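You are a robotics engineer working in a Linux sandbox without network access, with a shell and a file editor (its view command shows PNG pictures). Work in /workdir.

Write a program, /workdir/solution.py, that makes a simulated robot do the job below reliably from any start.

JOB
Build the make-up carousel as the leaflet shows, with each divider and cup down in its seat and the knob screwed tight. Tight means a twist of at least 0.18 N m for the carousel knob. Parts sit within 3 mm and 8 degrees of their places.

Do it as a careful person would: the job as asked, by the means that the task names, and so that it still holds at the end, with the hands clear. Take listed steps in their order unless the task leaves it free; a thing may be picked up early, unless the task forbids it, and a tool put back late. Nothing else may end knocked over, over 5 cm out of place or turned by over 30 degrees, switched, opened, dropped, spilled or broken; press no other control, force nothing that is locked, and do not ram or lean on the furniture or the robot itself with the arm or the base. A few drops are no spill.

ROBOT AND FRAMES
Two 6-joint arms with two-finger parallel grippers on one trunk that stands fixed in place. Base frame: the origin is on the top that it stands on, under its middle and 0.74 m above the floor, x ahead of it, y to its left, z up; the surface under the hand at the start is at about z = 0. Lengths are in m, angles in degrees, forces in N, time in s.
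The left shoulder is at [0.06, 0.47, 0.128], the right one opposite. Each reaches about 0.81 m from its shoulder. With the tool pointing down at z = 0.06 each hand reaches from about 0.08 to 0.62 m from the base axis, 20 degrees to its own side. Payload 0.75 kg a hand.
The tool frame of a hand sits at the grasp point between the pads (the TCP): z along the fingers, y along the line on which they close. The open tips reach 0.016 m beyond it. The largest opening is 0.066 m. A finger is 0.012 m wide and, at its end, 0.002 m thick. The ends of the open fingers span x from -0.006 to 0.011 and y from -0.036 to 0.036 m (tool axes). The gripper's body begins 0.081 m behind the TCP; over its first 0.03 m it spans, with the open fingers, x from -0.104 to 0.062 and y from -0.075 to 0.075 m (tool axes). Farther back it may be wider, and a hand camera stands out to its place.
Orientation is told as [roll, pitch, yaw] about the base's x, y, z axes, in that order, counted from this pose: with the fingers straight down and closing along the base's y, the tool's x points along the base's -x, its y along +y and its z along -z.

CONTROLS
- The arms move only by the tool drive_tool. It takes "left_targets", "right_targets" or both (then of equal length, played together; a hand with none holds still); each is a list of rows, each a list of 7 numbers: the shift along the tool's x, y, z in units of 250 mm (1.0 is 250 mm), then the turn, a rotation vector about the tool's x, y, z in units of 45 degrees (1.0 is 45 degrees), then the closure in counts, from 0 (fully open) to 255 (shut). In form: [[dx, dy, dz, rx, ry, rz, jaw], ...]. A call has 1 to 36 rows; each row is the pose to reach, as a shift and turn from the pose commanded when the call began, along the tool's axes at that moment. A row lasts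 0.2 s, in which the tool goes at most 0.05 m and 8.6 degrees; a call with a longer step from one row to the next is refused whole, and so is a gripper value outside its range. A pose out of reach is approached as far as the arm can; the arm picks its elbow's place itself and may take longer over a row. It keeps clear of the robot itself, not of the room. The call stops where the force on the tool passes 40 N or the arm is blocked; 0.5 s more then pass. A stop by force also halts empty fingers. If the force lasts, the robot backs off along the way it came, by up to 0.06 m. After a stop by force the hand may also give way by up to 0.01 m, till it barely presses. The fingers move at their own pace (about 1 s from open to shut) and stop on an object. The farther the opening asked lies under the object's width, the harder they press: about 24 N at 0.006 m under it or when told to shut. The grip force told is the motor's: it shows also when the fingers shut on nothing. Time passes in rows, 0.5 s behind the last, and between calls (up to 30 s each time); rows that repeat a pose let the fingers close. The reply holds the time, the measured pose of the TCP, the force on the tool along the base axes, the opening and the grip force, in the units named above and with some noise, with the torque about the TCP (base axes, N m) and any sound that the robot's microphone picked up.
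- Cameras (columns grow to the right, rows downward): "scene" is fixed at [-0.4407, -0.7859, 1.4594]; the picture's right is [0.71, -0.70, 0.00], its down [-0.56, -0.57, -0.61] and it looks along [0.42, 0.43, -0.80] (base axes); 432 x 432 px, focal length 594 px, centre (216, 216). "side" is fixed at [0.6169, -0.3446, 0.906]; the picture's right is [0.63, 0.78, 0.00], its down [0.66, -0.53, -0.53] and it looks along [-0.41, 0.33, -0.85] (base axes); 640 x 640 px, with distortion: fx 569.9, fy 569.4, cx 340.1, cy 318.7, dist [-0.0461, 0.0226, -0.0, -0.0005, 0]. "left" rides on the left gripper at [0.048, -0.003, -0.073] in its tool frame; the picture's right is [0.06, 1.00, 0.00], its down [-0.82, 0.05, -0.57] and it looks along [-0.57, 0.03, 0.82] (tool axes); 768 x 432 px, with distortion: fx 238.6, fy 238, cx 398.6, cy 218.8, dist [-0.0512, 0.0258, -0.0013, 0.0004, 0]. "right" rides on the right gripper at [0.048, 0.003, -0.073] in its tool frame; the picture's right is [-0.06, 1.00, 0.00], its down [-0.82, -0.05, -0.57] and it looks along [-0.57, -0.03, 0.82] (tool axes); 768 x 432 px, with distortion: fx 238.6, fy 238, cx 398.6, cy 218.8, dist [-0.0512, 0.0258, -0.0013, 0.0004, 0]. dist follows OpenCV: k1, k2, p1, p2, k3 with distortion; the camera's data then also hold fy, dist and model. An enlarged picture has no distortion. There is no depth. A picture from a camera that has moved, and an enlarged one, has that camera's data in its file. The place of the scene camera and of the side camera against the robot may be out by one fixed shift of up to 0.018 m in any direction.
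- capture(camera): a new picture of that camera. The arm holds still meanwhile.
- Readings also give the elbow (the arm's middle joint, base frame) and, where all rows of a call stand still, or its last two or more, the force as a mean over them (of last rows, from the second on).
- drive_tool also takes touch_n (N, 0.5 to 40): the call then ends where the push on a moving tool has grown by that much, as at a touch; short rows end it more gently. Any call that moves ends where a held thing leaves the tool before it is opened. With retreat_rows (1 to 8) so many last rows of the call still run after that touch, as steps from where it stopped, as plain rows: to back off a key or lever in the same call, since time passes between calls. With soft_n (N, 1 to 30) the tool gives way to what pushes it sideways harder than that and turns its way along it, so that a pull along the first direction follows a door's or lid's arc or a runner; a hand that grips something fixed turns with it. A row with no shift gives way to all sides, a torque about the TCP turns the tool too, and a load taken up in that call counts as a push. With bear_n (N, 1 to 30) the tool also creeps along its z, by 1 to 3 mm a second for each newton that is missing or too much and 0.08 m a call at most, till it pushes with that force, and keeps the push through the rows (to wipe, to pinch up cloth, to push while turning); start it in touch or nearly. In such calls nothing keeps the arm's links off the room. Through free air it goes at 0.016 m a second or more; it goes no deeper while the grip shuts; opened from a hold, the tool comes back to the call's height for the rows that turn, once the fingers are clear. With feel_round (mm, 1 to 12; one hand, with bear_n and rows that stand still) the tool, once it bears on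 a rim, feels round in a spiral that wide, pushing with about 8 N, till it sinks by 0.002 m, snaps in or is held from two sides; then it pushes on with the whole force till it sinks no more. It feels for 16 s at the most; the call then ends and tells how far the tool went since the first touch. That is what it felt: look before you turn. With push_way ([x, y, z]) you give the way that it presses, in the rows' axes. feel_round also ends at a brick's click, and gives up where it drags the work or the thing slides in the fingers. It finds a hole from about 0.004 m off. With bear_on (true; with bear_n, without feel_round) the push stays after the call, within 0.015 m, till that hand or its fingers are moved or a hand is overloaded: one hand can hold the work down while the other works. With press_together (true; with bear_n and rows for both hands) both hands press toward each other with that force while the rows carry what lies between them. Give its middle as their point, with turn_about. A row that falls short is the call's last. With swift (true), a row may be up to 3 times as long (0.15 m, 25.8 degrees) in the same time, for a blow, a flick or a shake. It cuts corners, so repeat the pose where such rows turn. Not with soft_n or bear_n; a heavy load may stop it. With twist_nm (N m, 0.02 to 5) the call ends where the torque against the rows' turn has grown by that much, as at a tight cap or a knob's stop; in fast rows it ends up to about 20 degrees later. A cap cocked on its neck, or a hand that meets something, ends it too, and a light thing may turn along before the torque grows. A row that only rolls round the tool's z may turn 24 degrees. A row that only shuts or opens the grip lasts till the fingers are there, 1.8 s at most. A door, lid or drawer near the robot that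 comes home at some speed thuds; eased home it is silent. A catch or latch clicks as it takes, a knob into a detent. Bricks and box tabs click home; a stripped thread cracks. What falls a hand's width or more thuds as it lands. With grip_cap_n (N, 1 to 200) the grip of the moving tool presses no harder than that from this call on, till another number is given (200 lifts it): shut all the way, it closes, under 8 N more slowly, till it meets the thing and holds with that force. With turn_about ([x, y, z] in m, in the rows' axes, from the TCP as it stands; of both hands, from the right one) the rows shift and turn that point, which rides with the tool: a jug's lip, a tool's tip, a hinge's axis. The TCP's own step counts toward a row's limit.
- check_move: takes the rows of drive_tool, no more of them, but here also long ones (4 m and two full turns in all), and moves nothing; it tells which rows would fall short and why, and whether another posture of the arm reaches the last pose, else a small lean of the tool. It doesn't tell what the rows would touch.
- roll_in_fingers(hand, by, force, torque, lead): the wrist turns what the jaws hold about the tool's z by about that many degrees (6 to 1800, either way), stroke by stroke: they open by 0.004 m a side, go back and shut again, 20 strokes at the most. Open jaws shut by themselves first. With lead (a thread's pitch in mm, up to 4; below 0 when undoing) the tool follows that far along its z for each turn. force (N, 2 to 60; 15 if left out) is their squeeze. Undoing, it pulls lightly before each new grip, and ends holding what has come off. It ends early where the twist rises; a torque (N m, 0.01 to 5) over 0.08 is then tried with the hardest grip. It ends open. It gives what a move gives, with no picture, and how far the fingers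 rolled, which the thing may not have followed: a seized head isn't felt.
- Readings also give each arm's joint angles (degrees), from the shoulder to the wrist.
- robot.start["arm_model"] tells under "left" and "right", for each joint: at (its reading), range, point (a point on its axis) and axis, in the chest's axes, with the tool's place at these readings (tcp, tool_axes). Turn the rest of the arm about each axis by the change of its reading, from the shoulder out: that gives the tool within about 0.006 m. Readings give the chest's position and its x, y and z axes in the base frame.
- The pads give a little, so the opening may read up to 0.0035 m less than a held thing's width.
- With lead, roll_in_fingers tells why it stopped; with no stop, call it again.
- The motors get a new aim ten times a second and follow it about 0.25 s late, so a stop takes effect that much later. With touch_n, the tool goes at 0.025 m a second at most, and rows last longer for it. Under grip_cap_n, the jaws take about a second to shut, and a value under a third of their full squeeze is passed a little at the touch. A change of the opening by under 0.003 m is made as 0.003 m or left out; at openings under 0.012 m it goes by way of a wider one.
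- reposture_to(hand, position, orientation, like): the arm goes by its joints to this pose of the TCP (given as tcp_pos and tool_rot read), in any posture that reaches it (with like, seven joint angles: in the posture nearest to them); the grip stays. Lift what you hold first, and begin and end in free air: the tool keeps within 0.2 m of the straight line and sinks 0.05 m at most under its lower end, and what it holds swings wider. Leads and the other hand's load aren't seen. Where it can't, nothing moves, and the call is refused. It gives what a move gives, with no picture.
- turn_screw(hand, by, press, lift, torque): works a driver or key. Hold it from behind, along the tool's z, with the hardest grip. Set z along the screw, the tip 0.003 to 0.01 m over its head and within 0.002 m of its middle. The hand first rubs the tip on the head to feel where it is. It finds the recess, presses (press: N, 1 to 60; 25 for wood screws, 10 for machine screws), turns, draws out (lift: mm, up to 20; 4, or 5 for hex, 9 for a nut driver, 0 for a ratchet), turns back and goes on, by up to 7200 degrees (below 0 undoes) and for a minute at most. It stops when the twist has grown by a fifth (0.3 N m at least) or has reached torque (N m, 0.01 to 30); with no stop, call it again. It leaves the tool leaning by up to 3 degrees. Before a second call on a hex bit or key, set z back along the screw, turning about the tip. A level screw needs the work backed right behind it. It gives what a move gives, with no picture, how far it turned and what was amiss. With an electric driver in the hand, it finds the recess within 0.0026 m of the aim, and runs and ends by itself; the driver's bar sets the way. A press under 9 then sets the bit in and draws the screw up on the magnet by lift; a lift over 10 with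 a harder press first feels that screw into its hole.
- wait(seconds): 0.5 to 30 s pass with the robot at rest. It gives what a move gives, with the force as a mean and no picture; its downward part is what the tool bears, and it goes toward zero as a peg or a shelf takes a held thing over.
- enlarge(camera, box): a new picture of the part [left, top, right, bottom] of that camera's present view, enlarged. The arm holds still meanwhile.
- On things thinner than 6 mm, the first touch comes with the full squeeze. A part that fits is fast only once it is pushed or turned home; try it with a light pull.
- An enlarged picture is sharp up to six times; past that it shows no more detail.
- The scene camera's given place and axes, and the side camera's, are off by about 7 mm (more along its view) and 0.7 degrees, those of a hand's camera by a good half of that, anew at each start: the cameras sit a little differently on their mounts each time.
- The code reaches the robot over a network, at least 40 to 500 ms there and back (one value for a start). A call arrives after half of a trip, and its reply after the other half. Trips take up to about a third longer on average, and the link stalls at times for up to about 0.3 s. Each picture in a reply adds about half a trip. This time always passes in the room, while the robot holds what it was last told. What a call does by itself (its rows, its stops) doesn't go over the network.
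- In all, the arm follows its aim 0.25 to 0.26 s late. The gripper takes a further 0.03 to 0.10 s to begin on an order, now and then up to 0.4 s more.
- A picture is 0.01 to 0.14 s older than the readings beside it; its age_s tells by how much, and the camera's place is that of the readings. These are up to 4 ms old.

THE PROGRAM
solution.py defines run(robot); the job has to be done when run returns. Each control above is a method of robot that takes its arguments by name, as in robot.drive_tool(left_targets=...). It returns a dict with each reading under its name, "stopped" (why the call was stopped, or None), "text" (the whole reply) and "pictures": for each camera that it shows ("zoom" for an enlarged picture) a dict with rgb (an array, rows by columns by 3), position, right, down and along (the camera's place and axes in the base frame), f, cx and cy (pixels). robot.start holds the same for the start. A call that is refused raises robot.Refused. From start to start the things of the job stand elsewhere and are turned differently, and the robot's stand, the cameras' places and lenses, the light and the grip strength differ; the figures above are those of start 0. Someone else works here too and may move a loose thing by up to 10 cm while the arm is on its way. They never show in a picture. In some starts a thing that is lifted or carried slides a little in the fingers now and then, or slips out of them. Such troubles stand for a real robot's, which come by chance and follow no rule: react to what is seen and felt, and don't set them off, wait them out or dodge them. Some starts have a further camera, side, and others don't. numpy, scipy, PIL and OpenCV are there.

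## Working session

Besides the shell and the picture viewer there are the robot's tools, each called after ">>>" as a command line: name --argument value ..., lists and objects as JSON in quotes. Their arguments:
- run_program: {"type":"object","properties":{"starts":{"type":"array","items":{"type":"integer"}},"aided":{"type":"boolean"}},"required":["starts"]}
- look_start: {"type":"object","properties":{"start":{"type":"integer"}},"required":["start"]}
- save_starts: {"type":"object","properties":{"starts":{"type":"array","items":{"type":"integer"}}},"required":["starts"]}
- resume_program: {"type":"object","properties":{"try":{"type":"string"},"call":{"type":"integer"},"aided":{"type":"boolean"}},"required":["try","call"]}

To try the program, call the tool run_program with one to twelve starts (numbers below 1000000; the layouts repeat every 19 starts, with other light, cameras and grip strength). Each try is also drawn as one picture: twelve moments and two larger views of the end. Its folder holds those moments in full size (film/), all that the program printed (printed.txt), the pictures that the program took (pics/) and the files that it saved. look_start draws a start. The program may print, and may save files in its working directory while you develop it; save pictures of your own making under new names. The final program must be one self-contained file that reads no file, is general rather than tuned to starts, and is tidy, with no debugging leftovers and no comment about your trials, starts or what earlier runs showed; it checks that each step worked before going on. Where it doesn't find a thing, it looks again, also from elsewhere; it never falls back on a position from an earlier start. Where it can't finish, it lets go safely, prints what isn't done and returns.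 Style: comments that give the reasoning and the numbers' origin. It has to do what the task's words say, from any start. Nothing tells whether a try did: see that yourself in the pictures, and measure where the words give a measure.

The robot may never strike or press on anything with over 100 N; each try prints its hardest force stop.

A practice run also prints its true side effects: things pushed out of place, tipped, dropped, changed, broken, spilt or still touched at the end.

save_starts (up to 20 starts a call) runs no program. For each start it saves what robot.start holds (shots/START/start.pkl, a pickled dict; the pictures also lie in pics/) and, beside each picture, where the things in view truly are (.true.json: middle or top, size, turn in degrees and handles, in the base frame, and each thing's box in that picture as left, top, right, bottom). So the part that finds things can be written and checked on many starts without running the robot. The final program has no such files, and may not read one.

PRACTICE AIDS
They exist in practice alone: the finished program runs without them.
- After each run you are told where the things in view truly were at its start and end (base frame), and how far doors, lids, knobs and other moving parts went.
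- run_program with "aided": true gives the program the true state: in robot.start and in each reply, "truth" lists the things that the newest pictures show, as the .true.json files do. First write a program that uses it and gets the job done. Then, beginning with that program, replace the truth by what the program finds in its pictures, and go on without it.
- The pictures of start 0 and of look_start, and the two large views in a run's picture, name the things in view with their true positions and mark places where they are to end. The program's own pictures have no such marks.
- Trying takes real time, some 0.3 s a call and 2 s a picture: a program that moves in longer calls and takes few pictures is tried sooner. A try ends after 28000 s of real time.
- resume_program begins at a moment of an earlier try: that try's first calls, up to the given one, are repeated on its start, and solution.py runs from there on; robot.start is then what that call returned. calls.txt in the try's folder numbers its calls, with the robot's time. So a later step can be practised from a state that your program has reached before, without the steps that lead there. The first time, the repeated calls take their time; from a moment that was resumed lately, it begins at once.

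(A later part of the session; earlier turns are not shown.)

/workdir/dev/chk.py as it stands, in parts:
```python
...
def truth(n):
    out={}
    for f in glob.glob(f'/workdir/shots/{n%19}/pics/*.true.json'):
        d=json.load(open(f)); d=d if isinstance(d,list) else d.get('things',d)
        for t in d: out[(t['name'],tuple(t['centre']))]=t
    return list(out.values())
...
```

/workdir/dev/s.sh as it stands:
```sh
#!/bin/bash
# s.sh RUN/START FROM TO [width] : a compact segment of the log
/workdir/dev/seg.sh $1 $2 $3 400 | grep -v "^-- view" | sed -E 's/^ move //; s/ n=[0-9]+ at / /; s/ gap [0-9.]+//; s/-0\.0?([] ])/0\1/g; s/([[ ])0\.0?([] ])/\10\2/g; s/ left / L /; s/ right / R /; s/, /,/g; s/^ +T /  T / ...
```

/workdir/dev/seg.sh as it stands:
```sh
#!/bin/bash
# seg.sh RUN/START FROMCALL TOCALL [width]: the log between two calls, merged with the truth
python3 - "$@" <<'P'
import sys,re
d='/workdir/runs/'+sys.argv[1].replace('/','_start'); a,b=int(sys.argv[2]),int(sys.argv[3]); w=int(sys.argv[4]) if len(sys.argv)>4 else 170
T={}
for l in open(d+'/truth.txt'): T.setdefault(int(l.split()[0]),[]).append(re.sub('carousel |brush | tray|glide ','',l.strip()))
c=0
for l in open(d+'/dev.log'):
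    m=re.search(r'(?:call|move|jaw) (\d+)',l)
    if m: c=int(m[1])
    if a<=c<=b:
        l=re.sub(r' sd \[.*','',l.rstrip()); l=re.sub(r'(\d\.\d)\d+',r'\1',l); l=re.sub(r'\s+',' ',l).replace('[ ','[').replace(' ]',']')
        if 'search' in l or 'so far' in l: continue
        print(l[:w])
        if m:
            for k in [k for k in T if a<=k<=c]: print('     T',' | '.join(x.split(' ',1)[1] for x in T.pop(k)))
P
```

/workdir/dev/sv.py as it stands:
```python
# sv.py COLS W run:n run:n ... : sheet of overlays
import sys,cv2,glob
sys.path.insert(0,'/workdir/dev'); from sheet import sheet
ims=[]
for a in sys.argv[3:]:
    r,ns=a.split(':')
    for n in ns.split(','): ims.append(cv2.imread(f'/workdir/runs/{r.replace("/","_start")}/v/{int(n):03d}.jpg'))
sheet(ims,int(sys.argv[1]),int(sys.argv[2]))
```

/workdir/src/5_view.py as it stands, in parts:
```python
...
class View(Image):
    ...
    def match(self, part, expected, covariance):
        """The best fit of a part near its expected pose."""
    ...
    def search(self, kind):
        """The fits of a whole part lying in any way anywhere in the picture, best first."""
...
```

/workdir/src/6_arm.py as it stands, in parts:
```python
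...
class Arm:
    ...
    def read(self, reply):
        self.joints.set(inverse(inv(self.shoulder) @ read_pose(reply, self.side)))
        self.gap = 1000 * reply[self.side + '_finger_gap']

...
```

```bash
cd /workdir; grep -n "TROUBLE\|==\|LOSE\|search divider" runs/040_start62/dev.log | cut -c1-170 | head -120
```

```text
80:   search divider 0.48 [530. -94.   0.] lean 88 cov 1.00 col 0.59
99:   search divider 0.62 [530. 145.  43.] lean 3 cov 0.85 col 0.60
105:   search divider 0.55 [433. 192.  27.] lean 6 cov 0.79 col 0.91
106:   search divider 0.54 [360. 147.  43.] lean 11 cov 0.93 col 0.92
107:   search divider 0.54 [394. 160.  15.] lean 6 cov 1.00 col 0.80
108:   search divider 0.53 [376. 142.  23.] lean 19 cov 1.00 col 0.83
109:   search divider 0.50 [435. 171.  45.] lean 6 cov 0.80 col 0.92
115:   search divider 0.86 [235. 317.  37.] lean 2 cov 1.00 col 0.87
116:   search divider 0.76 [238. 366.  34.] lean 1 cov 0.90 col 0.93
117:   search divider 0.68 [243. 372.  15.] lean 2 cov 0.89 col 0.93
118:   search divider 0.55 [212. 277.  23.] lean 5 cov 1.00 col 0.71
125:   search divider 0.88 [238. 417.  42.] lean 1 cov 1.00 col 0.87
126:   search divider 0.86 [241. 417.  27.] lean 3 cov 1.00 col 0.93
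127:   search divider 0.76 [232. 369.  46.] lean 3 cov 1.00 col 0.93
128:   search divider 0.68 [240. 366.  31.] lean 1 cov 0.65 col 0.87
129:   search divider 0.55 [283. 440.  15.] lean 5 cov 1.00 col 0.71
130:   search divider 0.52 [236. 316.  33.] lean 0 cov 0.50 col 0.87
140:   search divider 0.42 [496. 443.  15.] lean 7 cov 0.76 col 0.75
165:   search divider 0.81 [237. 373.  33.] lean 1 cov 1.00 col 0.87
166:   search divider 0.60 [219. 424.  33.] lean 4 cov 0.86 col 0.67
167:   search divider 0.55 [239. 373.  19.] lean 1 cov 0.58 col 0.75
175:   LOSE sleeve [ 522. -117.   18.]
176:   search divider 0.86 [506. -51.  15.] lean 9 cov 1.00 col 0.88
177:   search divider 0.84 [505. -69.  21.] lean 7 cov 1.00 col 0.89
178:   search divider 0.84 [504. -96.  16.] lean 3 cov 1.00 col 0.93
179:   search divider 0.83 [508. -18.  12.] lean 4 cov 0.80 col 0.89
180:   search divider 0.63 [511. -97.  36.] lean 9 cov 1.00 col 0.90
181:   search divider 0.56 [519. -73.  29.] lean 3 cov 1.00 col 0.93
182:   search divider 0.54 [511. -81.   3.] lean 5 cov 1.00 col 0.93
183:   search divider 0.53 [508. -35.  24.] lean 3 cov 0.83 col 0.90
184:   search divider 0.51 [527. -48.  12.] lean 1 cov 0.94 col 0.92
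193:   LOSE divider [506. -53.  13.]
197:   LOSE sleeve [ 511. -128.   25.]
203:   search divider 0.85 [506. -74.   2.] lean 1 cov 1.00 col 0.93
204:   search divider 0.84 [507. -55.   4.] lean 5 cov 1.00 col 0.92
205:   search divider 0.74 [507. -76.  53.] lean 4 cov 1.00 col 0.93
206:   search divider 0.66 [516.  -7.  43.] lean 2 cov 0.86 col 0.90
207:   search divider 0.65 [513. -87.  20.] lean 6 cov 1.00 col 0.90
208:   search divider 0.58 [524. -16.  53.] lean 3 cov 0.80 col 0.88
209:   search divider 0.52 [513. -98.  41.] lean 2 cov 1.00 col 0.93
218:   search divider 0.68 [512. -99.  34.] lean 9 cov 0.97 col 0.83
219:   search divider 0.59 [507. -40.  20.] lean 0 cov 0.57 col 0.92
220:   search divider 0.51 [506. -53.  41.] lean 0 cov 0.51 col 0.89
274:== fetch sleeve left [284.  -3.  17.] tilt 40 q [ -58.   39.   84.  -24.   41. -112.]
299:== set down call 125
324:== mount ring call 151
325:== fetch ring left [212. 191.  10.] tilt 10 q [-59.  14. 119.  -3.  40.  42.]
350:== insert ring in hand [-0.48 -0.05 -0.32 -0.04 -0.2   0.01]
413:== mount turntable call 207
414:== fetch turntable left [389. 305.  79.] tilt 20 q [-34.   6. 107.  19.  51. -32.]
441:== insert turntable in hand [-0.17  0.12 -1.64  0.24 -0.32 -0.05]
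504:== mount sleeve call 271
505:== fetch sleeve left [130. -40.  17.] tilt 20 q [-82.  38.  82.   1.  41.  17.]
533:== insert sleeve in hand [ 1.18  0.13 -0.35  0.1   0.15  0.03]
620:== mount divider call 348
621:== fetch divider left [239. 423.  36.] tilt 10 q [-20. -20. 141.  10.  50. -14.]
647:== insert divider in hand [-3.21  0.24  0.3  -0.38 -2.4   0.27]
745:== spin turntable -90 call 433
776:== mount divider call 461
777:== fetch divider left [237. 373.  34.] tilt 10 q [-36. -14. 138.  13.  49. -32.]
802:== insert divider in hand [-3.48  0.21  0.32 -0.38 -3.83  0.32]
885:== spin turntable -90 call 534
914:== mount divider call 560
915:== fetch divider left [234. 323.  35.] tilt 20 q [-56. -11. 137.  29.  44. -63.]
942:== insert divider in hand [-0.19  0.01 -1.44  0.13  0.93 -0.14]
1030:== spin turntable 90 call 636
1059:== mount divider call 661
1060:== fetch divider right [496. -95.  53.] tilt 20 q [ 45.  54.  42. -12.  74. 140.]
1096:!! TROUBLE the fingers missed the divider
1103:== mount divider call 694
1104:== fetch divider right [504. -82.  13.] tilt 20 q [ 43.  56.  47.  -6.  63. -43.]
1129:!! TROUBLE the fingers missed the divider
1136:== mount divider call 720
1137:== fetch divider right [504. -82.  13.] tilt 20 q [ 44.  56.  46.  -6.  65. 137.]
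1165:!! TROUBLE the fingers missed the divider
1172:== mount divider call 747
1173:   LOSE divider [505. -81.  10.]
1174:!! TROUBLE no way to grip a divider
1183:   search divider 0.56 [514. -25.  16.] lean 9 cov 0.86 col 0.88
1184:   search divider 0.52 [499. -42.  45.] lean 10 cov 0.85 col 0.86
1193:   search divider 0.49 [ -9. -21.  50.] lean 3 cov 0.77 col 0.82
1203:   search divider 0.62 [ 533. -103.   14.] lean 97 cov 0.79 col 0.60
1204:   search divider 0.54 [ 513. -113.   16.] lean 92 cov 0.94 col 0.57
1217:   search divider 0.70 [215. 282.  29.] lean 6 cov 1.00 col 0.67
1218:   search divider 0.55 [235. 270.  36.] lean 7 cov 1.00 col 0.89
1219:   search divider 0.53 [250. 267.   0.] lean 23 cov 1.00 col 0.67
1225:   LOSE divider [215. 282.  30.]
1226:   search divider 0.51 [293. 445.  18.] lean 6 cov 1.00 col 0.93
1227:   search divider 0.50 [214. 245.   1.] lean 94 cov 1.00 col 0.68
1235:   search divider 0.45 [475. 457.  27.] lean 8 cov 0.83 col 0.86
1240:   search divider 0.75 [247. 269.  14.] lean 1 cov 1.00 col 0.87
1241:   search divider 0.65 [231. 274.  37.] lean 3 cov 1.00 col 0.87
1242:   search divider 0.62 [226. 273.  49.] lean 6 cov 1.00 col 0.82
1243:   search divider 0.55 [230. 271.  23.] lean 6 cov 1.00 col 0.91
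1247:   search divider 0.66 [234. 269.  31.] lean 8 cov 0.82 col 0.93
1248:   search divider 0.50 [235. 276.  21.] lean 1 cov 0.50 col 0.93
1249:== spin turntable -90 call 783
1277:== spin turntable -90 call 809
1305:== mount divider call 834
1306:== fetch divider left [236. 272.  33.] tilt 20 q [-64.  -2. 130.  31.  45. -72.]
1332:== insert divider in hand [-2.96  0.27  0.65  0.14 -2.84  0.37]
1429:== mount cup tray call 916
1430:== fetch cup tray right [ 399. -215.   16.] tilt 30 q [ 48.  49.  66. -21.  85. 144.]
1467:== insert cup tray in hand [ 1.19  0.03  1.01 -0.18 -0.17 -0.37]
1578:== mount sleeve call 1001
1579:== fetch sleeve right [ 280. -162.   23.] tilt 30 q [ 41.  20. 113.  41.  38. -92.]
1605:== insert sleeve in hand [-0.81 -0.09 -1.54  0.04 -0.22  0.04]
1754:== mount cup call 1096
1755:== fetch cup right [312. -86.  29.] tilt 20 q [57. 27. 95.  1. 35. -6.]
1782:== insert cup in hand [ 0.   -0.1  -0.68  0.04 -0.22 -0.01]
1952:== mount cup call 1190
1953:== fetch cup right [ 227. -137.   28.] tilt 20 q [ 65.  13. 115.  -3.  28.   5.]
1981:== insert cup in hand [-0.63 -0.08 -1.15 -0.16 -0.28  0.06]
2104:== mount cup call 1257
2105:== fetch cup left [ 221. -193.   29.] tilt 40 q [-78.  59.  48.   7.  34.   3.]
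2131:== insert cup in hand [ 0.09  0.09  0.47  0.08 -0.64 -0.07]
2240:== mount cup call 1322
2241:== fetch cup right [  70. -292.   22.] tilt 30 q [  57.    2.  134.   26.   61. -139.]
2270:== insert cup in hand [-0.17 -0.03 -0.63 -0.06 -0.3   0.04]
2389:== mount dish call 1386
```

```bash
cd /workdir; python3 - <<'E'
import glob,re,collections
mx=collections.defaultdict(list)
for f in glob.glob('runs/*/truth.txt'):
    d={}
    for l in open(f):
        m=re.match(r'(\d+) (.*) \[(-?\d+), (-?\d+), (-?\d+)\]',l)
        if m and int(m[5])<40:
            d[m[2]]=max(d.get(m[2],(0,0)),(int(m[3]),int(m[4])))
    for k,v in d.items(): mx[k].append((v,f[5:16]))
for k,v in mx.items(): print(k,sorted(v)[-5:])
E
grep -h "search" runs/0{32..40}_*/dev.log 2>/dev/null | awk '{print}' | python3 -c "
import sys,re,collections
c=collections.Counter()
for l in sys.stdin:
    m=re.match(r'\s+search (.*) ([\d.]+) \[ *(-?\d+)\. +(-?\d+)\. +(-?\d+)\.',l)
    if m and float(m[2])>0.6 and 470<int(m[3])<520: c[m[1],int(m[3])//5*5]+=1
print(sorted(c.items()))"; rm -f pics/o.png; grep -n -B12 "search divider 0.86 \[506" runs/040_start62/dev.log | grep view
```

```text
carousel foot [((343, 31), '030_start42'), ((344, 30), '039_start61'), ((376, -27), '028_start32'), ((376, -27), '030_start51'), ((381, -31), '037_start51')]
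glide ring [((364, 296), '037_start52'), ((366, 294), '028_start33'), ((376, -27), '028_start32'), ((376, -27), '030_start51'), ((382, -31), '037_start51')]
carousel divider [((243, 275), '037_start50'), ((243, 276), '040_start69'), ((354, 12), '037_start54'), ((403, 302), '030_start41'), ((427, 120), '030_start40')]
carousel sleeve [((394, 277), '037_start49'), ((422, -150), '028_start38'), ((422, -150), '029_start0/'), ((422, -150), '038_start0/'), ((422, -149), '039_start57')]
cup tray [((408, -207), '039_start58'), ((408, -207), '040_start62'), ((408, -207), '040_start69'), ((408, -205), '028_start39'), ((409, -257), '032_start47')]
brush cup [((303, -253), '032_start47'), ((319, -80), '030_start43'), ((319, -80), '031_start43'), ((319, -80), '040_start62'), ((321, -81), '032_start43')]
ring dish [((460, -182), '030_start35'), ((471, -64), '029_start0/'), ((471, -64), '038_start0/'), ((471, -63), '028_start38'), ((471, -61), '039_start57')]
carousel knob [((483, -87), '030_start47'), ((483, -87), '031_start47'), ((483, -87), '040_start66'), ((483, 49), '039_start57'), ((484, -86), '032_start47')]
turntable board [((292, 265), '027_start21')]
cup board [((292, -205), '027_start21')]
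[(('divider', 475), 1), (('divider', 500), 1), (('divider', 505), 6), (('divider', 510), 3), (('divider', 515), 1), (('knob', 470), 2), (('knob', 475), 2), (('knob', 480), 6), (('knob', 485), 3), (('sleeve', 470), 2), (('sleeve', 475), 2), (('sleeve', 480), 1), (('sleeve', 485), 1), (('sleeve', 490), 1), (('sleeve', 495), 2), (('sleeve', 500), 1), (('sleeve', 510), 1), (('sleeve', 515), 3)]
170--- view 32 right f=486 call 83 cpu 48
```

```bash
cd /workdir; python3 dev/sv.py 2 600 040/62:32,33,34,35; ls pics/o.png
```

```text
pics/o.png
```

View /workdir/pics/o.png

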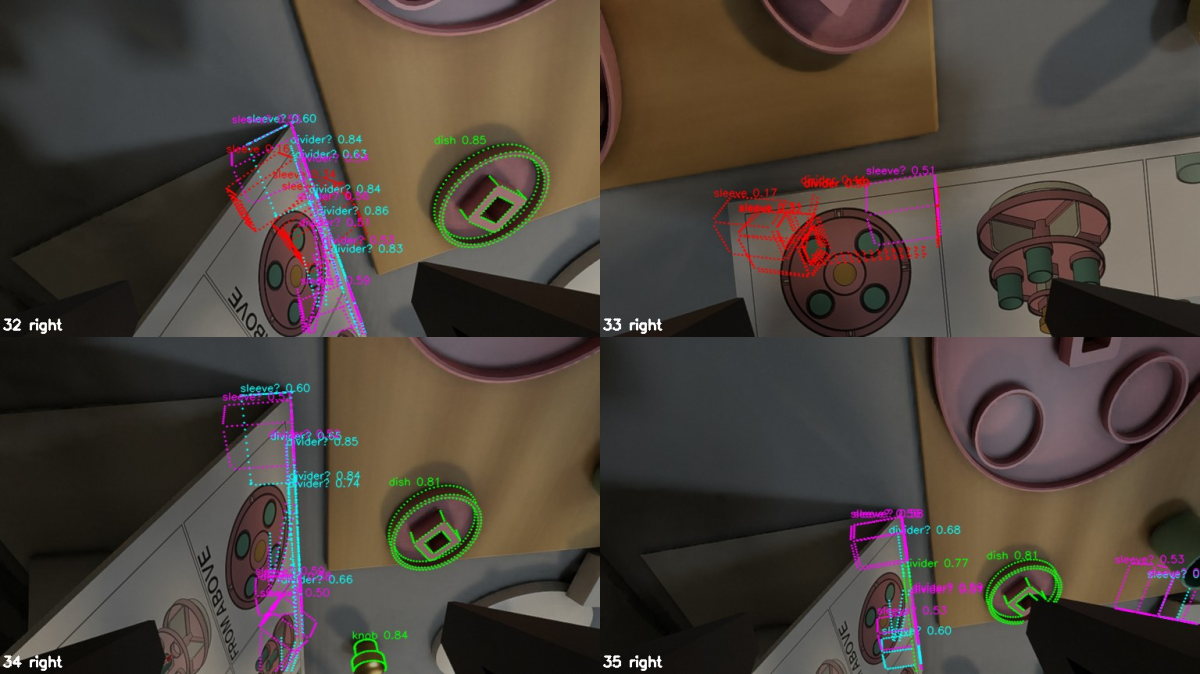

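```bash
cd /workdir; dev/s.sh 040/62 368 433 150 | head -130
```

```text
368 L [237.3 423.2 111.1] err [0.2 -0.1 -0.2] F [1.5,0.4,-4.6]
  T divider [243,425,80] t0 y-2
 match divider 0.8 n=79 d [5.1 0.7 0.2 0.4 -2.6 -0.3]
== insert divider in hand [-3.2 0.2 0.3 -0.3 -2.4 0.2]
370 L [315.9 135.8 130.5] err [2.5 4.2 -3.] F [-3.7,5.0,-1.3] miss [6.4 -2.8 43.9 0 -0.8 0]
  T divider [320,138,100] t3 y-86
371 R [186.7 4.6 274.6] err [-4.9 3.6 -3.8] F [-0.3,-6.3,-2.5]
  T divider [321,137,100] t3 y-86
 match turntable 0.8 n=383 d [0.3 -0.1 0 0 0 0]
 match divider 0.7 n=82 d [-1.4 -0.6 -0.3 -0.5 0.3 0.3]
 match turntable 0.8 n=745 d [0.2 0.3 -0.1 0.1 -0.1 0]
 match divider 0.8 n=76 d [-3. -0.1 -0.3 0 1.9 -0.3]
 CHECK miss [9.5 -2.3 43.6 0.2 -3.1 0.2]
374 L [314.8 130.7 126.3] err [1 0.3 -2.7] F [5.6,-7.8,0.6] miss [2.6 -1.1 39.2 0 -0.8 0]
  T divider [320,132,96] t1 y-86
375 L [314. 130.2 122.7] err [0.3 -0.1 -3.6] F [3.3,-4.5,-1.4] miss [1.4 -0.1 35.6 0.1 -0.1 0]
  T divider [319,131,93] t0 y-86
376 L [314.6 130.5 122.8] err [0.8 0.1 -0.8] F [-0.1,-1.5,0.8] miss [1.7 -0.6 35.7 0.2 -0.1 0]
377 L [314.6 130.5 121.] err [0.9 0.1 0] F [2.2,-3.3,1.5] miss [1.5 -0.9 33.9 0 0 0]
  T divider [319,131,91] t0 y-86
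 match turntable 0.8 n=421 d [0 0 0 0 -0.1 0.1]
 match divider 0.8 n=81 d [-0.3 -0.1 -0.1 -0.2 0 0.1]
 match turntable 0.8 n=727 d [0 0.1 0 0 0 -0.1]
 match divider 0.8 n=76 d [-0.2 0 -0.2 0 0.1 -0.1]
 CHECK miss [2.2 -0.6 33.7 0.1 0 0.1]
380 L [314.6 130.6 120.6] err [0.8 0.6 -0.6] F [-1.6,2.6,-1.5] miss [2.1 -0.6 33.3 0.2 0 0.1]
381 L [314.4 129.5 119.6] err [0.6 -0.4 2.3] F [2.8,-0.2,2.7] miss [0.8 -0.7 32.3 0 0.1 0.1]
  T divider [319,130,90] t0 y-86
382 L [314. 129.8 116.4] err [0.2 -0.1 3.1] F [0.4,0.0,2.6] miss [1.1 -0.4 29.1 -0.1 0.2 0.1]
  T divider [319,130,86] t0 y-86
383 L [314. 129.6 111.8] err [0.2 -0.4 2.5] F [1.4,-0.4,3.0] miss [0.7 -0.4 24.5 -0.1 0.3 0.2]
  T divider [319,130,82] t0 y-86
384 L [313.7 130.6 106.8] err [0 0.6 1.4] F [-0.6,0.3,3.0] miss [1.9 -0.2 19.4 -0.2 0.1 0.2]
  T divider [319,131,77] t0 y-86
 match turntable 0.7 n=354 d [0.1 0 0 0 -0.1 0]
 match turntable 0.7 n=356 d [-0.7 0 0.7 0 0 0.9]
 match divider 0.8 n=81 d [0 0 0 0 0 0.1]
  T divider [319,131,76] t0 y-86
 match turntable 0.8 n=713 d [-0.1 -0.1 0.1 0 0.1 0]
 match divider 0.8 n=76 d [0 0.2 0 0 0 -0.2]
 CHECK miss [2. -0.2 19.4 -0.2 0.2 0.2]
387 L [312.8 131.5 102.4] err [-1 1.5 -2.9] F [-3.1,4.7,-1.7] miss [3.7 1.1 15. 0.1 -0.5 0]
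  T divider [317,132,72] t1 y-86
388 L [312.2 130.8 102.4] err [-1.5 0.8 -3.] F [-1.2,1.6,0.8] miss [2.9 1.8 14.9 0.2 -0.4 -0.3]
  T divider [317,131,72] t0 y-87
389 L [312.2 130.7 102.5] err [-1.5 0.7 -2.8] F [-3.5,3.6,-1.9] miss [2.6 1.8 15.1 0.2 -0.3 -0.4]
390 L [312.4 130.5 102.6] err [-1.3 0.5 -2.7] F [-0.6,0.8,0.1] miss [2.4 1.6 15.2 0.2 -0.3 -0.3]
  T divider [317,131,73] t0 y-87
391 L [315.3 126.8 108.1] err [-0.1 -1. 2.7] F [-4.3,5.0,-1.4] miss [-2 -1.5 20.8 -0.2 0.3 -0.3]
  T divider [320,127,78] t0 y-87
392 L [315.4 126.8 108.5] err [0 -1 4.5] F [-0.2,0.9,1.8] miss [-2 -1.5 21.1 -0.1 0.3 -0.2]
393 L [316.4 127. 108.2] err [1.1 -0.9 5.8] F [-0.2,-0.5,2.0] miss [-2 -2.7 20.9 -0.3 0.4 -0.1]
  T divider [322,127,78] t1 y-86
394 L [316.4 127. 107.8] err [2.2 -1.1 5.4] F [-0.1,0.2,0.3] miss [-2. -2.6 20.5 -0.2 0.4 0]
395 L [315.9 127.3 107.1] err [2.7 -1 4.7] F [2.3,-4.0,0.2] miss [-1.5 -2.2 19.7 -0.2 0.3 0.1]
  T divider [321,128,77] t0 y-86
396 L [315.2 127. 107.1] err [2.7 -1.3 4.7] F [3.5,-4.1,-0.1] miss [-1.7 -1.4 19.7 -0.2 0.2 0.1]
  T divider [320,127,77] t0 y-86
397 L [314.4 127.3 105.9] err [2 -1.1 5.0] F [1.1,-1.0,2.0] miss [-1.3 -0.5 18.5 -0.1 0.1 0.1]
  T divider [319,128,76] t0 y-86
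398 L [314. 128.1 102.7] err [1.7 -0.4 3.3] F [-2.2,3.7,-0.4] miss [-0.2 0 15.3 0.1 -0.1 0.2]
  T divider [319,129,72] t0 y-86
399 L [313.5 128.4 101.8] err [0.7 0.1 2.4] F [-2.0,2.0,-0.1] miss [0.3 0.6 14.3 0.2 -0.3 0.1]
  T divider [318,129,72] t0 y-86
400 L [313.7 128. 102.1] err [0.1 0.4 2.7] F [-4.0,4.8,-1.2] miss [-0.1 0.4 14.7 0.2 -0.2 0]
401 L [314.7 127. 102.3] err [0.5 -0.3 2.9] F [-3.9,5.6,-0.8] miss [-1.2 -0.6 14.9 0.1 -0.2 0]
  T divider [320,127,72] t0 y-86
402 L [314.8 126.7 101.] err [0.7 -0.6 3.1] F [-2.9,2.6,0.3] miss [-1.3 -0.5 13.6 0.2 -0.3 0]
  T divider [320,127,71] t0 y-86
403 L [314.9 126.7 100.7] err [0.9 -1.2 2.8] F [0.6,0.0,1.0] miss [-1.3 -0.6 13.3 0.2 -0.3 0]
404 L [314.6 127. 100.] err [0.9 -1.7 2.1] F [4.4,-6.2,-0.4] miss [-1.1 -0.4 12.6 0.1 -0.3 0]
  T divider [320,127,70] t0 y-86
405 L [314.6 127.1 100.1] err [1.1 -2.2 1.9] F [4.4,-7.0,-1.7] miss [-1 -0.4 12.7 0.1 -0.3 -0.1]
  T divider [320,128,70] t0 y-86
406 L [314.6 128.1 100.1] err [1.2 -1.2 3.4] F [-3.5,3.5,-1.0] miss [0.2 -0.3 12.7 0.3 -0.5 -0.4]
  T divider [319,129,70] t1 y-87
407 L [314.9 128.1 100.1] err [1.6 -1.3 4.9] F [-1.7,2.0,0.9] miss [0 -0.6 12.7 0.3 -0.4 -0.2]
  T divider [320,129,70] t1 y-87
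408 L [315.1 128. 97.7] err [1.9 -1.5 4.0] F [-1.2,2.9,1.5] miss [0.1 -0.6 10.3 0.5 -0.6 -0.1]
  T divider [320,129,67] t1 y-86
409 L [315.2 127.8 95.8] err [2 -1.8 3.6] F [0.9,-0.9,3.5] miss [0 -0.6 8.4 0.5 -0.6 -0.1]
  T divider [320,128,66] t1 y-86
410 L [315.4 128.2 95.6] err [2.4 -1.5 4.8] F [-1.0,0.7,1.3] miss [0.5 -1.1 8.1 0.4 -0.7 -0.1]
  T divider [320,129,66] t1 y-87
411 L [314.2 128.9 92.4] err [1.3 -0.9 3.2] F [-2.8,4.3,0.1] miss [1.9 0.4 4.9 0.8 -1.4 -0.2]
  T divider [319,130,62] t2 y-87
 match turntable 0.7 n=281 d [0.1 0 0 0 0 0]
 match turntable 0.7 n=281 d [0 0 0 0 0 -1.]
 match divider 0.8 n=79 d [-0.2 0 0 0 0 0.0]
 match turntable 0.8 n=665 d [0.1 0.1 0 0 0 0.1]
 match divider 0.8 n=59 d [0.1 0.1 0 0 -0.3 -0.2]
 CHECK miss [1.7 0.3 4.9 0.8 -1.2 -0.2]
414 L [313.5 127.8 90.5] err [-0.3 -0.6 -0.7] F [5.1,-6.7,-1.4] miss [-0.3 0.7 3.2 0.4 -0.2 0.4]
  T divider [319,129,60] t1 y-86
415 L [313.2 128.6 88.] err [-0.6 0 -1.9] F [4.1,-6.6,0.2] miss [0.2 0.8 0.7 0.2 -0.1 0.1]
  T divider [318,129,58] t0 y-86 | sleeve [322,79,72] t0 y-175
416 L [313.4 128.1 87.] err [-0.4 -0.3 -1.6] F [2.0,-1.9,0.1] miss [-0.4 0.6 -0.2 0.1 0 0.1]
  T divider [318,129,57] t0 y-86
417 L [313.3 128.2 87.1] err [-0.5 -0.2 -0.1] F [1.8,-1.4,1.6] miss [-0.3 0.7 -0.1 0.1 0.1 0]
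418 L [313.4 128.1 87.1] err [-0.4 -0.3 1.1] F [1.1,-1.8,2.8] miss [-0.4 0.5 -0.1 0 0.1 0]
419 L [314. 127.7 86.9] err [0.1 -0.8 2.3] F [1.7,-1.9,4.9] miss [-1.1 -0.2 -0.3 -0.1 0.3 -0.2]
  T divider [319,128,57] t0 y-86
420 L [314.3 127.7 86.9] err [0.4 -0.8 3.6] F [-1.2,1.1,6.0] miss [-1.1 -0.6 -0.3 -0.2 0.3 -0.2]
  T divider [319,128,57] t0 y-87 | sleeve [322,80,72] t0 y-176
421 L [314.4 127.7 86.9] err [0.1 0 0] F [0.0,-0.8,0.3] miss [-1.2 -0.7 -0.3 -0.2 0.3 -0.2]
  T turntable [322,80,98] t0 y-177
 match turntable 0.7 n=279 d [-0.2 -0.1 0 0 0.2 0]
 match turntable 0.7 n=279 d [0 0 0.1 0 0.1 1.]
 match divider 0.8 n=74 d [-0.2 -0.1 0 0 0 0.0]
 match turntable 0.8 n=667 d [0.1 0.2 0.1 0 0.3 -0.1]
 match divider 0.8 n=49 d [-0.3 0.1 0 0 0.1 -0.2]
 CHECK miss [-0.8 -0.5 -0.1 -0.2 -0.1 -0.1]
424 L [313.7 129. 86.8] err [-0.2 0.3 -1.7] F [4.4,-5.7,-2.3] miss [0.7 0.2 -0.2 0 -0.4 -0.1]
  T divider [319,129,57] t0 y-87
425 L [313.4 130.5 86.9] err [-0.6 1.8 -1.5] F [1.8,-2.1,-3.6] miss [2.5 1 0 0.4 -0.6 0]
  T divider [318,131,57] t0 y-86
426 L [313.8 130.6 87.1] err [-0.2 1.9 -1.3] F [2.8,-5.5,-2.2] miss [2.5 0.4 0.1 0.3 -0.6 0]
  T divider [319,131,57] t0 y-86
427 L [314.5 130. 87.6] err [0.4 1.3 -0.9] F [1.6,-2.0,-2.2] miss [1.5 -0.2 0.5 0.2 -0.2 -0.1]
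  T divider [319,130,58] t0 y-87
428 L [314.4 129.8 87.8] err [0.4 1.1 -0.7] F [2.5,-2.5,-1.2] miss [1.4 -0.3 0.7 0.2 -0.2 0.3]
  T divider [319,130,58] t0 y-86
429 L [315. 128.2 88.5] err [0.9 -0.4 0] F [4.9,-6.1,0] miss [-0.8 -1.3 1.4 -0.3 0.3 0]
  T turntable [323,80,98] t0 y-177 | divider [320,128,59] t1 y-87 | sleeve [323,80,72] t0 y-177
 jaw 430 L 16 -> 15.9 grip 0.1
  T divider [320,128,57] t0 y-87
431 L [313.3 134.2 132.5] err [-0.2 -2.8 -0.2] F [1.1,-1.2,-3.6]
 match turntable 0.7 n=511 d [0.2 -0.6 0 -0.1 -0.1 -0.8]
 match divider 0.7 n=97 d [0 -1.3 0.2 -0.2 -0.7 0.7]
 match turntable 0.8 n=700 d [0.2 -0.1 0 0 -0.1 0.1]
```

```bash
cd /workdir; cat dev/lean.py; python3 dev/lean.py 040 2>&1 | head -60; grep "== " runs/040_start64/dev.log | grep call | tr '\n' ';'
```

```text
# when seated dividers begin or cease to lean
import sys,re,glob,numpy as np
for d in sorted(glob.glob('/workdir/runs/%s_start*'%sys.argv[1])):
    ev=[(int(re.search(r'call (\d+)',l)[1]),' '.join(l.split()[1:3])) for l in open(d+'/dev.log') if l.startswith('==') and 'call' in l]
    cur=[]; out=[]
    for l in open(d+'/truth.txt'):
        if 'divider' not in l: continue
        p=np.array(eval(re.search(r'\[.*\]',l)[0])); t=float(re.search(r'tilt (\S+)',l)[1]); c=int(l.split()[0])
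        if not 55<=p[2]<=58: continue
        near=[k for k,(q,_) in enumerate(cur) if np.linalg.norm(p-q)<12]
        old=cur[near[0]][1] if near else None
        if near: cur[near[0]]=(p,t)
        else: cur.append((p,t))
        if old is not None and (t>=4)!=(old>=4):
            e=[x for x in ev if x[0]<=c][-1]; out.append(f'{c}:{old:.0f}>{t:.0f} ({e[1]}+{c-e[0]})')
        elif old is None and t>=4 and not out: out.append(f'{c}:new {t:.0f}')
    print(d[-11:],'; '.join(out))
040_start62 
040_start63 
040_start64 409:0>6 (spin turntable+20); 472:6>0 (mount divider+57); 505:6>0 (spin turntable+21); 611:6>1 (spin turntable+21); 852:0>4 (mount sleeve+53); 852:1>7 (mount sleeve+53); 854:4>3 (mount sleeve+55); 994:3>4 (mount cup+61); 998:4>0 (mount cup+65)
040_start65 1353:1>4 (fasten call+136)
040_start66 
040_start67 
040_start68 
040_start69 
== set down call 95;== mount ring call 118;== mount turntable call 181;== mount sleeve call 240;== mount divider call 321;== spin turntable -90 call 389;== mount divider call 415;== spin turntable -90 call 484;== mount divider call 510;== spin turntable -90 call 590;== mount divider call 616;== mount cup tray call 699;== mount sleeve call 799;== mount cup call 870;== mount cup call 933;== mount cup call 1001;== mount cup call 1059;== mount dish call 1142;== spin dish -23 call 1212;== mount knob call 1237;== fasten call 1303;== built call 1441;
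```

```bash
cd /workdir; sed -n 150,286p src/2_shapes.py
```

```text
    shape.tube(15.9, 13, 29.4, outline=True)
    for side in 1, -1:  # the rails of the four slots
        shape.line((19, side * 2.47, 13.6), (79, side * 2.47, 13.6), (0, -side, 0), copies=4)
        shape.line((19, side * 5.26, 13.6), (79, side * 5.26, 13.6), (0, side, 0), copies=4)
        shape.block((83, 1.4), 0, 13.6, at=(0, side * 3.87))
        shape.block((1.4, 83), 0, 13.6, at=(side * 3.87, 0))
    for low in 33, 81:  # the post
        shape.line((5.8, 5.8, low), (5.8, 5.8, low + 46), copies=4)
    shape.square(4.5, 133, dark=1)
    shape.block((5.8, 5.8), 0, 131.5)
    shape.tube(2.95, 133, 146, outline=True)  # the stud
    shape.circle(2, 146)
    return shape


def with_hub(shape):
    """Adds the square hub of the cup tray and the dish."""
    shape.square(11.05, shape.height, dark=1)
    shape.square(6.25, shape.height, dark=-1)
    shape.line((10.5, 10.5, 5), (10.5, 10.5, shape.height - 1), copies=4)
    shape.block((10.5, 10.5), 0, shape.height, bore=6.25)
    return shape


def cup_tray_shape():
    shape = with_hub(tray_shape(74, 11.4, 20))
    for seat in itertools.product((SEAT, -SEAT), repeat=2):
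        shape.circle(19.05, 12.6, dark=1, at=seat)
        shape.circle(16.6, 12.6, dark=-1, at=seat)
        shape.tube(19.05, 0, 12.6, bore=16.6, at=seat)
    return shape


def sleeve_shape():
    shape = Shape('cream', 15, 34, 4)
    for half, z in (11, 34), (7.3, 34), (6.3, 33), (11, 0), (7.3, 0), (6.3, 1):
        shape.square(half, z)
    shape.line((10.5, 10.5, 2), (10.5, 10.5, 32), copies=4)
    shape.block((10.5, 10.5), 0, 34, bore=7.3)
    shape.block((10.5, 10.5), 1, 33, bore=6.3)
    return shape


def divider_shape():
    shape = Shape('cream', 31.5, 58, 2)
    for side in 1, -1:
        shape.line((side * 31.4, 1.9, 6), (side * 31.4, 1.9, 52), copies=2)
    for z in 0.2, 57.8:
        shape.line((-25, 1.9, z), (25, 1.9, z), copies=2)
    shape.block((31.4, 1.9), 0.2, 57.8)
    return shape


def cup_shape():
    shape = Shape('green', 16, 46, 0)
    shape.circle(16, 46, dark=1)
    shape.circle(14.4, 46, dark=-1)
    shape.circle(16, 1)
    shape.circle(14.4, FLOOR)
    shape.tube(16, 1, 46, bore=14.4, outline=True)
    shape.tube(15, 1, FLOOR)
    return shape


def knob_shape():
    shape = Shape('gold', 15, 31, 0)
    for radius, z in (10.4, 0), (10.4, 14.5), (15, 17.1), (15, 28.2):
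        shape.circle(radius, z)
    shape.tube(10.4, 0, 16, outline=True)
    shape.tube(15, 17.1, 28.2, outline=True)
    shape.tube(10, 28, 30)  # the dome
    return shape


FLOOR = 3.0             # thickness of the trays' floors
SEAT = 50 / np.sqrt(2)  # the cups' seats lie 50 mm out, on the hub's diagonals
SHAPES = {'foot': foot_shape(), 'ring': ring_shape(), 'turntable': turntable_shape(),
          'sleeve': sleeve_shape(), 'divider': divider_shape(), 'cup tray': cup_tray_shape(),
          'cup': cup_shape(), 'dish': with_hub(tray_shape(28, 9.4, 16)), 'knob': knob_shape()}


class Convex:
    """The convex hull of some corners, as the planes of its faces."""

    def __init__(self, corners):
        self.corners = np.array(corners, float)
        self.planes = np.unique(ConvexHull(self.corners).equations.round(4), axis=0)

    def cloud(self):
        """Points on the lines between the corners."""
        pairs = itertools.combinations(self.corners, 2)
        return np.vstack([np.linspace(a, b, 2 + int(norm(b - a) / 25)) for a, b in pairs])

    def heights(self, points):
        return points @ self.planes[:, :3].T + self.planes[:, 3]

    def distance(self, points):
        """Never more than the true distance; below zero inside."""
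        return self.heights(points).max(1)

    def hides(self, points, eye, grow):
        start, end = self.heights(points) - grow, self.heights(eye) - grow
        with np.errstate(divide='ignore', invalid='ignore'):
            crossing = start / (start - end)
        enter = np.where(start > 0, np.where(end > 0, 2, crossing), 0).max(1)
        return enter < np.where((start <= 0) & (end > 0), crossing, 1).min(1)


def box(x, y, z):
    return Convex(list(itertools.product(x, y, z)))


# The hand in its tool frame, within the envelope of the robot's description, as pictures show it.
TIP = 16.0
OPEN = 66.0
HAND_BODY = [box((-24, 24), (-77, 77), (-120, -79)),     # rail
             box((-44, 27), (-26, 26), (-140, -80)),     # housing
             box((-116, -44), (-25, 25), (-136, -82)),   # box on the far side
             box((-32, 32), (-32, 32), (-230, -140))]    # wrist
HAND_CAMERA = box((20, 63), (-12, 12), (-98, -71))
# A finger is a wedge. Each section is z, the ends in x, and its inner and outer face from the pad.
FINGER_SECTIONS = [(TIP, -6.5, 6.5, 0, 3), (-40, -24, 20, 5, 25), (-54, -28, 28, 6, 26),
                   (-80, -24, 24, 6, 26)]
FINGERS = {sign: [Convex([(x, sign * y, z) for z, x0, x1, y0, y1 in pair
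                          for x in (x0, x1) for y in (y0, y1)])
                  for pair in zip(FINGER_SECTIONS, FINGER_SECTIONS[1:])] for sign in (1, -1)}


def finger_bodies(gap):
    """The convex pieces of both fingers, each with its offset in the tool frame."""
    return [(piece, np.array([0, sign * gap / 2, 0])) for sign in (1, -1) for piece in FINGERS[sign]]


def hand_bodies(gap):
    return finger_bodies(gap) + [(body, np.zeros(3)) for body in HAND_BODY + [HAND_CAMERA]]
```

```bash
cd /workdir; cat dev/div.py; cat > dev/rbias.py <<'E'
# believed against true radius of a divider just after its release, and true radius later on
import sys,re,glob,numpy as np
rows=[]
for d in sorted(sum((glob.glob('/workdir/runs/%s_start*'%r) for r in sys.argv[1:]),[])):
    T=[(int(l.split()[0]),l.split()[1:3],np.array(eval(re.search(r'\[.*\]',l)[0])),float(re.search(r'tilt (\S+)',l)[1])) for l in open(d+'/truth.txt')]
    L=open(d+'/dev.log').read().split('\n'); ins=False; rel=False; call=0
    for l in L:
        m=re.match(r'-- view \d+ \w+ f=\d+ call (\d+)',l)
        if m: call=int(m[1])
        if l.startswith('== insert'): ins='divider' in l; rel=False
        if ins and l.startswith('   jaw') and ' 16.0' in l: rel=True
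        if rel and 'CHECK' in l:
            b=[float(x) for x in re.findall(r'-?[\d.]+',l)]
            c=[t for t in T if t[0]<=call and t[1][0]=='turntable' and t[1][1]=='tray'][-1][2]
            v=[t for t in T if t[0]<=call and t[1][1]=='divider' and 55<=t[2][2]<=59]
            if v: rows.append((b[0],np.hypot(*(v[-1][2]-c)[:2])-49.5))
            rel=ins=False
r=np.array(rows); r=r[abs(r[:,1])<4]; print(len(r),'believed',r[:,0].mean(),r[:,0].std(),'true',r[:,1].mean(),r[:,1].std(),'diff sd',(r[:,0]-r[:,1]).std())
E
python3 dev/rbias.py 040; python3 dev/rbias.py 039;python3 dev/rbias.py 037
```

```text
# the dividers against the turntable from the fastening on: radial and sideways offset, tilt
import sys,re,glob,numpy as np
for d in sorted(glob.glob('/workdir/runs/%s_start*'%sys.argv[1])):
    log=open(d+'/dev.log').read(); m=re.search(r'== fasten call (\d+)',log)
    if not m: continue
    c0=int(m[1]); tt=None; seq={}; rows=[]
    for l in open(d+'/truth.txt'):
        p=np.array(eval(re.search(r'\[.*\]',l)[0])); t=float(re.search(r'tilt (\S+)',l)[1]); c=int(l.split()[0]); yaw=float(l.split()[-1]) if l.split()[-1]!='None' else 0
        if 'turntable tray' in l: tt=p,yaw
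        if 'divider' in l and c>=c0-60:
            v=(p-tt[0])[:2]; a=(np.degrees(np.arctan2(v[1],v[0]))-tt[1])%360; k=int(round(a/90))%4
            seq.setdefault(k,[]).append((c-c0,np.linalg.norm(v),t))
    strokes=[int(x)-c0 for x in re.findall(r'== stroke (\d+)',log)]
    print(d[-11:],'strokes',strokes[0],strokes[-1])
    for k,s in seq.items():
        if len(sys.argv)>2:
            if np.ptp([x[1] for x in s])>1.6: print('   ',' '.join(f'{c}:{r:.0f}/{t:.0f}' for c,r,t in s[::max(1,len(s)//14)]+s[-3:]))
        else: print('   ',f'{s[-1][1]:.1f}/{s[-1][2]:.0f}',end='')
    print()
33 believed -0.5606060606060607 0.5776228159785819 true -0.7556545968122969 0.9150279029727625 diff sd 0.808913895149546
32 believed -1.046875 0.74179022262025 true -1.4243062069531696 1.108001045666708 diff sd 0.8619986997049073
33 believed -0.7469696969696971 1.45157904585126 true -2.2684088810172978 0.5729882378805978 diff sd 1.544050223274411
```

```bash
cd /workdir; for d in runs/0{20..40}_*; do [ -f $d/dev.log ] || continue; awk -v d=$(basename $d) '/== fetch/{n++} /slipped out/{print d, "lift", n, $0}' $d/dev.log; done; ls -d runs/0{20..40}_* | wc -l; cat runs/0{20..40}_*/dev.log 2>/dev/null | grep "== fetch" | awk '{print $3}' | sort | uniq -c
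```

```text
030_start51 lift 2 !! TROUBLE the turntable has slipped out
031_start40 lift 2 !! TROUBLE the turntable has slipped out
037_start51 lift 8 !! TROUBLE the cup tray has slipped out
037_start51 lift 9 !! TROUBLE the cup tray has slipped out
75
    240 cup
     44 dish
    223 divider
     50 knob
      6 part.kind,
     68 ring
    105 sleeve
     63 turntable
```

```bash
cd /workdir; for r in 030 031 032 033 034 035 036 037 038 039; do python3 dev/div.py $r 2>/dev/null | paste - - ; done | cut -c1-100; for r in 032 037 039; do python3 dev/lean.py $r; done | grep ">"
```

```text
030_start30 strokes 55 146	    47.3/1    46.2/0    47.1/0    50.1/0
030_start34 strokes 49 126	    48.1/6    47.0/0    48.0/0    47.0/0
030_start35 strokes 50 131	    47.2/0    47.2/0    47.2/0    48.2/0
030_start42 strokes 51 132	    48.0/0    49.0/6    47.1/0    48.0/0
032_start40 strokes 49 134	    47.9/0    47.9/0    46.9/0    47.1/0
032_start41 strokes 46 115	    47.2/1    46.2/1    48.5/6    48.2/1
032_start43 strokes 51 138	    47.1/0    47.0/0    49.0/6    48.4/6
032_start44 strokes 51 130	    47.0/6    47.0/6    49.2/0    47.9/6
032_start45 strokes 50 130	    47.9/0    47.2/6    47.9/0    47.9/0
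037_start46 strokes 50 118	    47.9/0    47.0/0    47.5/0    47.0/1
037_start48 strokes 50 132	    50.0/0    48.0/0    49.0/0    48.0/0
037_start49 strokes 58 140	    47.9/6    47.8/0    47.8/6    47.8/0
037_start50 strokes 48 141	    47.1/1    48.2/1    46.2/0    48.2/1
037_start51 strokes 50 145	    48.3/3    51.4/0    47.4/0    47.4/0
037_start52 strokes 49 132	    50.0/0    47.0/0    48.0/0    48.0/0
037_start53 strokes 50 128	    48.1/0    48.1/1    47.0/1    47.2/0
039_start54 strokes 47 123	    48.0/0    47.0/0    48.0/0    50.0/1
039_start55 strokes 49 139	    48.3/0    47.2/0    48.3/0    48.2/0
039_start56 strokes 52 125	    48.0/0    48.0/0    48.0/0    50.0/0
039_start57 strokes 52 152	    48.0/0    47.0/0    49.0/0    49.0/0
039_start58 strokes 55 128	    48.0/0    48.0/0    47.2/6    50.0/0
039_start59 strokes 52 138	    48.0/0    48.0/0    49.0/0    47.0/0
039_start60 strokes 50 129	    48.1/0    48.1/0    47.4/6    47.4/6
039_start61 strokes 47 136	    49.3/0    48.2/0    50.2/0    47.3/0
032_start40 883:3>4 (mount cup+54); 988:3>4 (mount cup+47); 989:4>3 (mount cup+48); 1000:6>0 (mount cup+59)
032_start41 491:0>7 (spin -90+19); 492:1>7 (spin -90+20); 552:7>0 (mount divider+56); 583:6>0 (spin -90+21); 583:0>6 (spin -90+21)
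032_start43 498:0>4 (mount divider+65); 576:1>5 (mount divider+71); 632:4>0 (mount divider+53); 660:0>6 (spin -90+20); 686:6>0 (spin -90+22); 739:0>4 (mount divider+51); 743:4>3 (mount divider+55); 744:3>5 (mount divider+56); 770:6>0 (mount divider+82); 1448:1>6 (mount dish+67)
032_start44 790:1>4 (spin 90+23); 815:5>0 (spin 90+23); 815:0>6 (spin 90+23); 1081:3>4 (mount cup+61); 1082:4>0 (mount cup+62); 1279:2>5 (mount cup+77); 1491:1>7 (fasten call+87)
032_start45 571:0>4 (mount divider+62); 700:0>6 (spin 90+21); 700:6>0 (spin 90+21)
032_start47 1188:1>6 (mount cup+55); 1243:2>6 (mount cup+52)
037_start49 512:1>6 (mount divider+94); 548:6>0 (spin turntable+20); 647:6>0 (spin turntable+20); 1331:1>5 (fasten call+55)
037_start51 1398:3>4 (fasten call+71); 1401:6>0 (fasten call+74); 1436:0>7 (fasten call+109); 1462:1>5 (fasten call+135); 1463:5>3 (fasten call+136); 1463:7>0 (fasten call+136)
037_start54 449:0>6 (mount divider+69); 935:0>105 (mount divider+261); 1472:2>8 (mount divider+251); 2397:1>6 (mount divider+94)
039_start58 1224:1>4 (fasten call+25)
039_start60 1352:0>4 (centre call+14); 1365:1>6 (centre call+27)
```

```bash
cd /workdir; cat > dev/lat.py <<'E'
import sys,re,glob,numpy as np
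out=[]
for d in sorted(sum((glob.glob('/workdir/runs/%s_start*'%r) for r in sys.argv[1:]),[])):
    try: L=open(d+'/truth.txt').read().split('\n')[:-1]
    except: continue
    tt=None
    for l in L:
        p=np.array(eval(re.search(r'\[.*\]',l)[0])); t=float(re.search(r'tilt (\S+)',l)[1]); yaw=float(l.split()[-1]) if l.split()[-1]!='None' else 0
        if 'turntable tray' in l: tt=p,yaw,t
        if 'divider' in l and tt and p[2]==57 and t>=6 and t<9 and tt[2]==0:
            v=(p-tt[0])[:2]; a=(np.degrees(np.arctan2(v[1],v[0]))-tt[1]+45)%90-45; r=np.linalg.norm(v)
            if 44<r<54 and abs(a)<7: out.append((t,abs(r*np.sin(np.radians(a))),int(d[-2:].strip('t'))))
o=np.array(out); 
for s in np.unique(o[:,2]): k=o[:,2]==s; print(int(s),k.sum(),o[k,0].mean().round(1),o[k,1].mean().round(2))
print(o[:,1].mean())
E
python3 dev/lat.py 030 032 037 039 040
```

```text
34 15 6.1 2.65
40 29 6.0 2.51
41 14 6.1 2.62
42 8 6.0 2.93
43 23 6.1 2.65
44 22 6.2 2.37
45 165 6.0 2.59
47 9 6.0 2.34
48 92 6.0 2.5
49 28 6.1 2.85
51 2 6.0 2.37
54 241 6.0 2.5
58 8 6.1 2.15
60 6 6.0 2.82
64 46 6.2 2.54
2.5462594545302073
```

```bash
cd /workdir; python3 - <<'E'
import re,glob,numpy as np
rows=[]
for d in sorted(glob.glob('runs/040_start*')):
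    ins=rel=False; last=None; n=0
    for l in open(d+'/dev.log'):
        if l.startswith('== insert'): ins='divider' in l; rel=False
        if not ins: continue
        if 'CHECK' in l and not rel: chk=float(re.findall(r'-?[\d.]+',l)[0]); n=0; last=chk
        if l.startswith('   move') and 'miss' in l and not rel: last=float(re.findall(r'-?[\d.]+',l.split('miss')[1])[0]); n+=1
        if l.startswith('   jaw') and ' 16.0' in l: rel=True
        if rel and 'CHECK' in l:
            rows.append((chk,n,last,float(re.findall(r'-?[\d.]+',l)[0]))); ins=False
r=np.array(rows); print(r.tolist()); print(r.mean(0), r.std(0), (r[:,3]-r[:,2]).mean(), (r[:,3]-r[:,2]).std())
E
```

```text
[[-0.82, 6.0, -0.89, -1.32], [-0.25, 0.0, -0.25, -0.52], [-1.89, 6.0, 0.22, 0.04], [-0.86, 6.0, 0.01, -0.49], [-0.5, 0.0, -0.5, -0.02], [-2.07, 1.0, -0.17, -0.05], [-1.04, 1.0, 0.39, 0.48], [-1.65, 6.0, -1.2, -1.45], [-0.71, 2.0, -0.4, -0.93], [-0.52, 0.0, -0.52, -0.74], [-1.95, 6.0, 0.31, -0.26], [-0.41, 0.0, -0.41, -0.55], [-0.99, 1.0, -0.17, 0.09], [-1.42, 1.0, -0.29, -0.48], [-1.34, 1.0, -0.09, -0.4], [-1.47, 1.0, 0.37, -0.23], [-0.61, 0.0, -0.61, -0.35], [-0.62, 0.0, -0.62, -0.78], [-1.53, 1.0, -0.25, 0.35], [-1.38, 3.0, 0.02, -0.6], [-0.69, 0.0, -0.69, -0.66], [-0.36, 0.0, -0.36, -0.24], [-0.58, 0.0, -0.58, -0.55], [-0.61, 0.0, -0.61, -0.66], [-0.38, 0.0, -0.38, -0.71], [-0.76, 6.0, -0.31, -0.77], [-0.85, 6.0, -2.23, -2.28], [-1.21, 4.0, -0.01, -0.17], [-0.48, 0.0, -0.48, -0.68], [-1.44, 6.0, -0.35, -1.31], [-1.45, 1.0, -0.43, -0.69], [-0.96, 6.0, 0.15, 0.19], [-1.04, 6.0, -1.4, -1.76]]
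[-0.99515152  2.33333333 -0.38575758 -0.56060606] [0.49351013 2.56629277 0.51296542 0.57762282] -0.17484848484848486 0.32312978171477424
```

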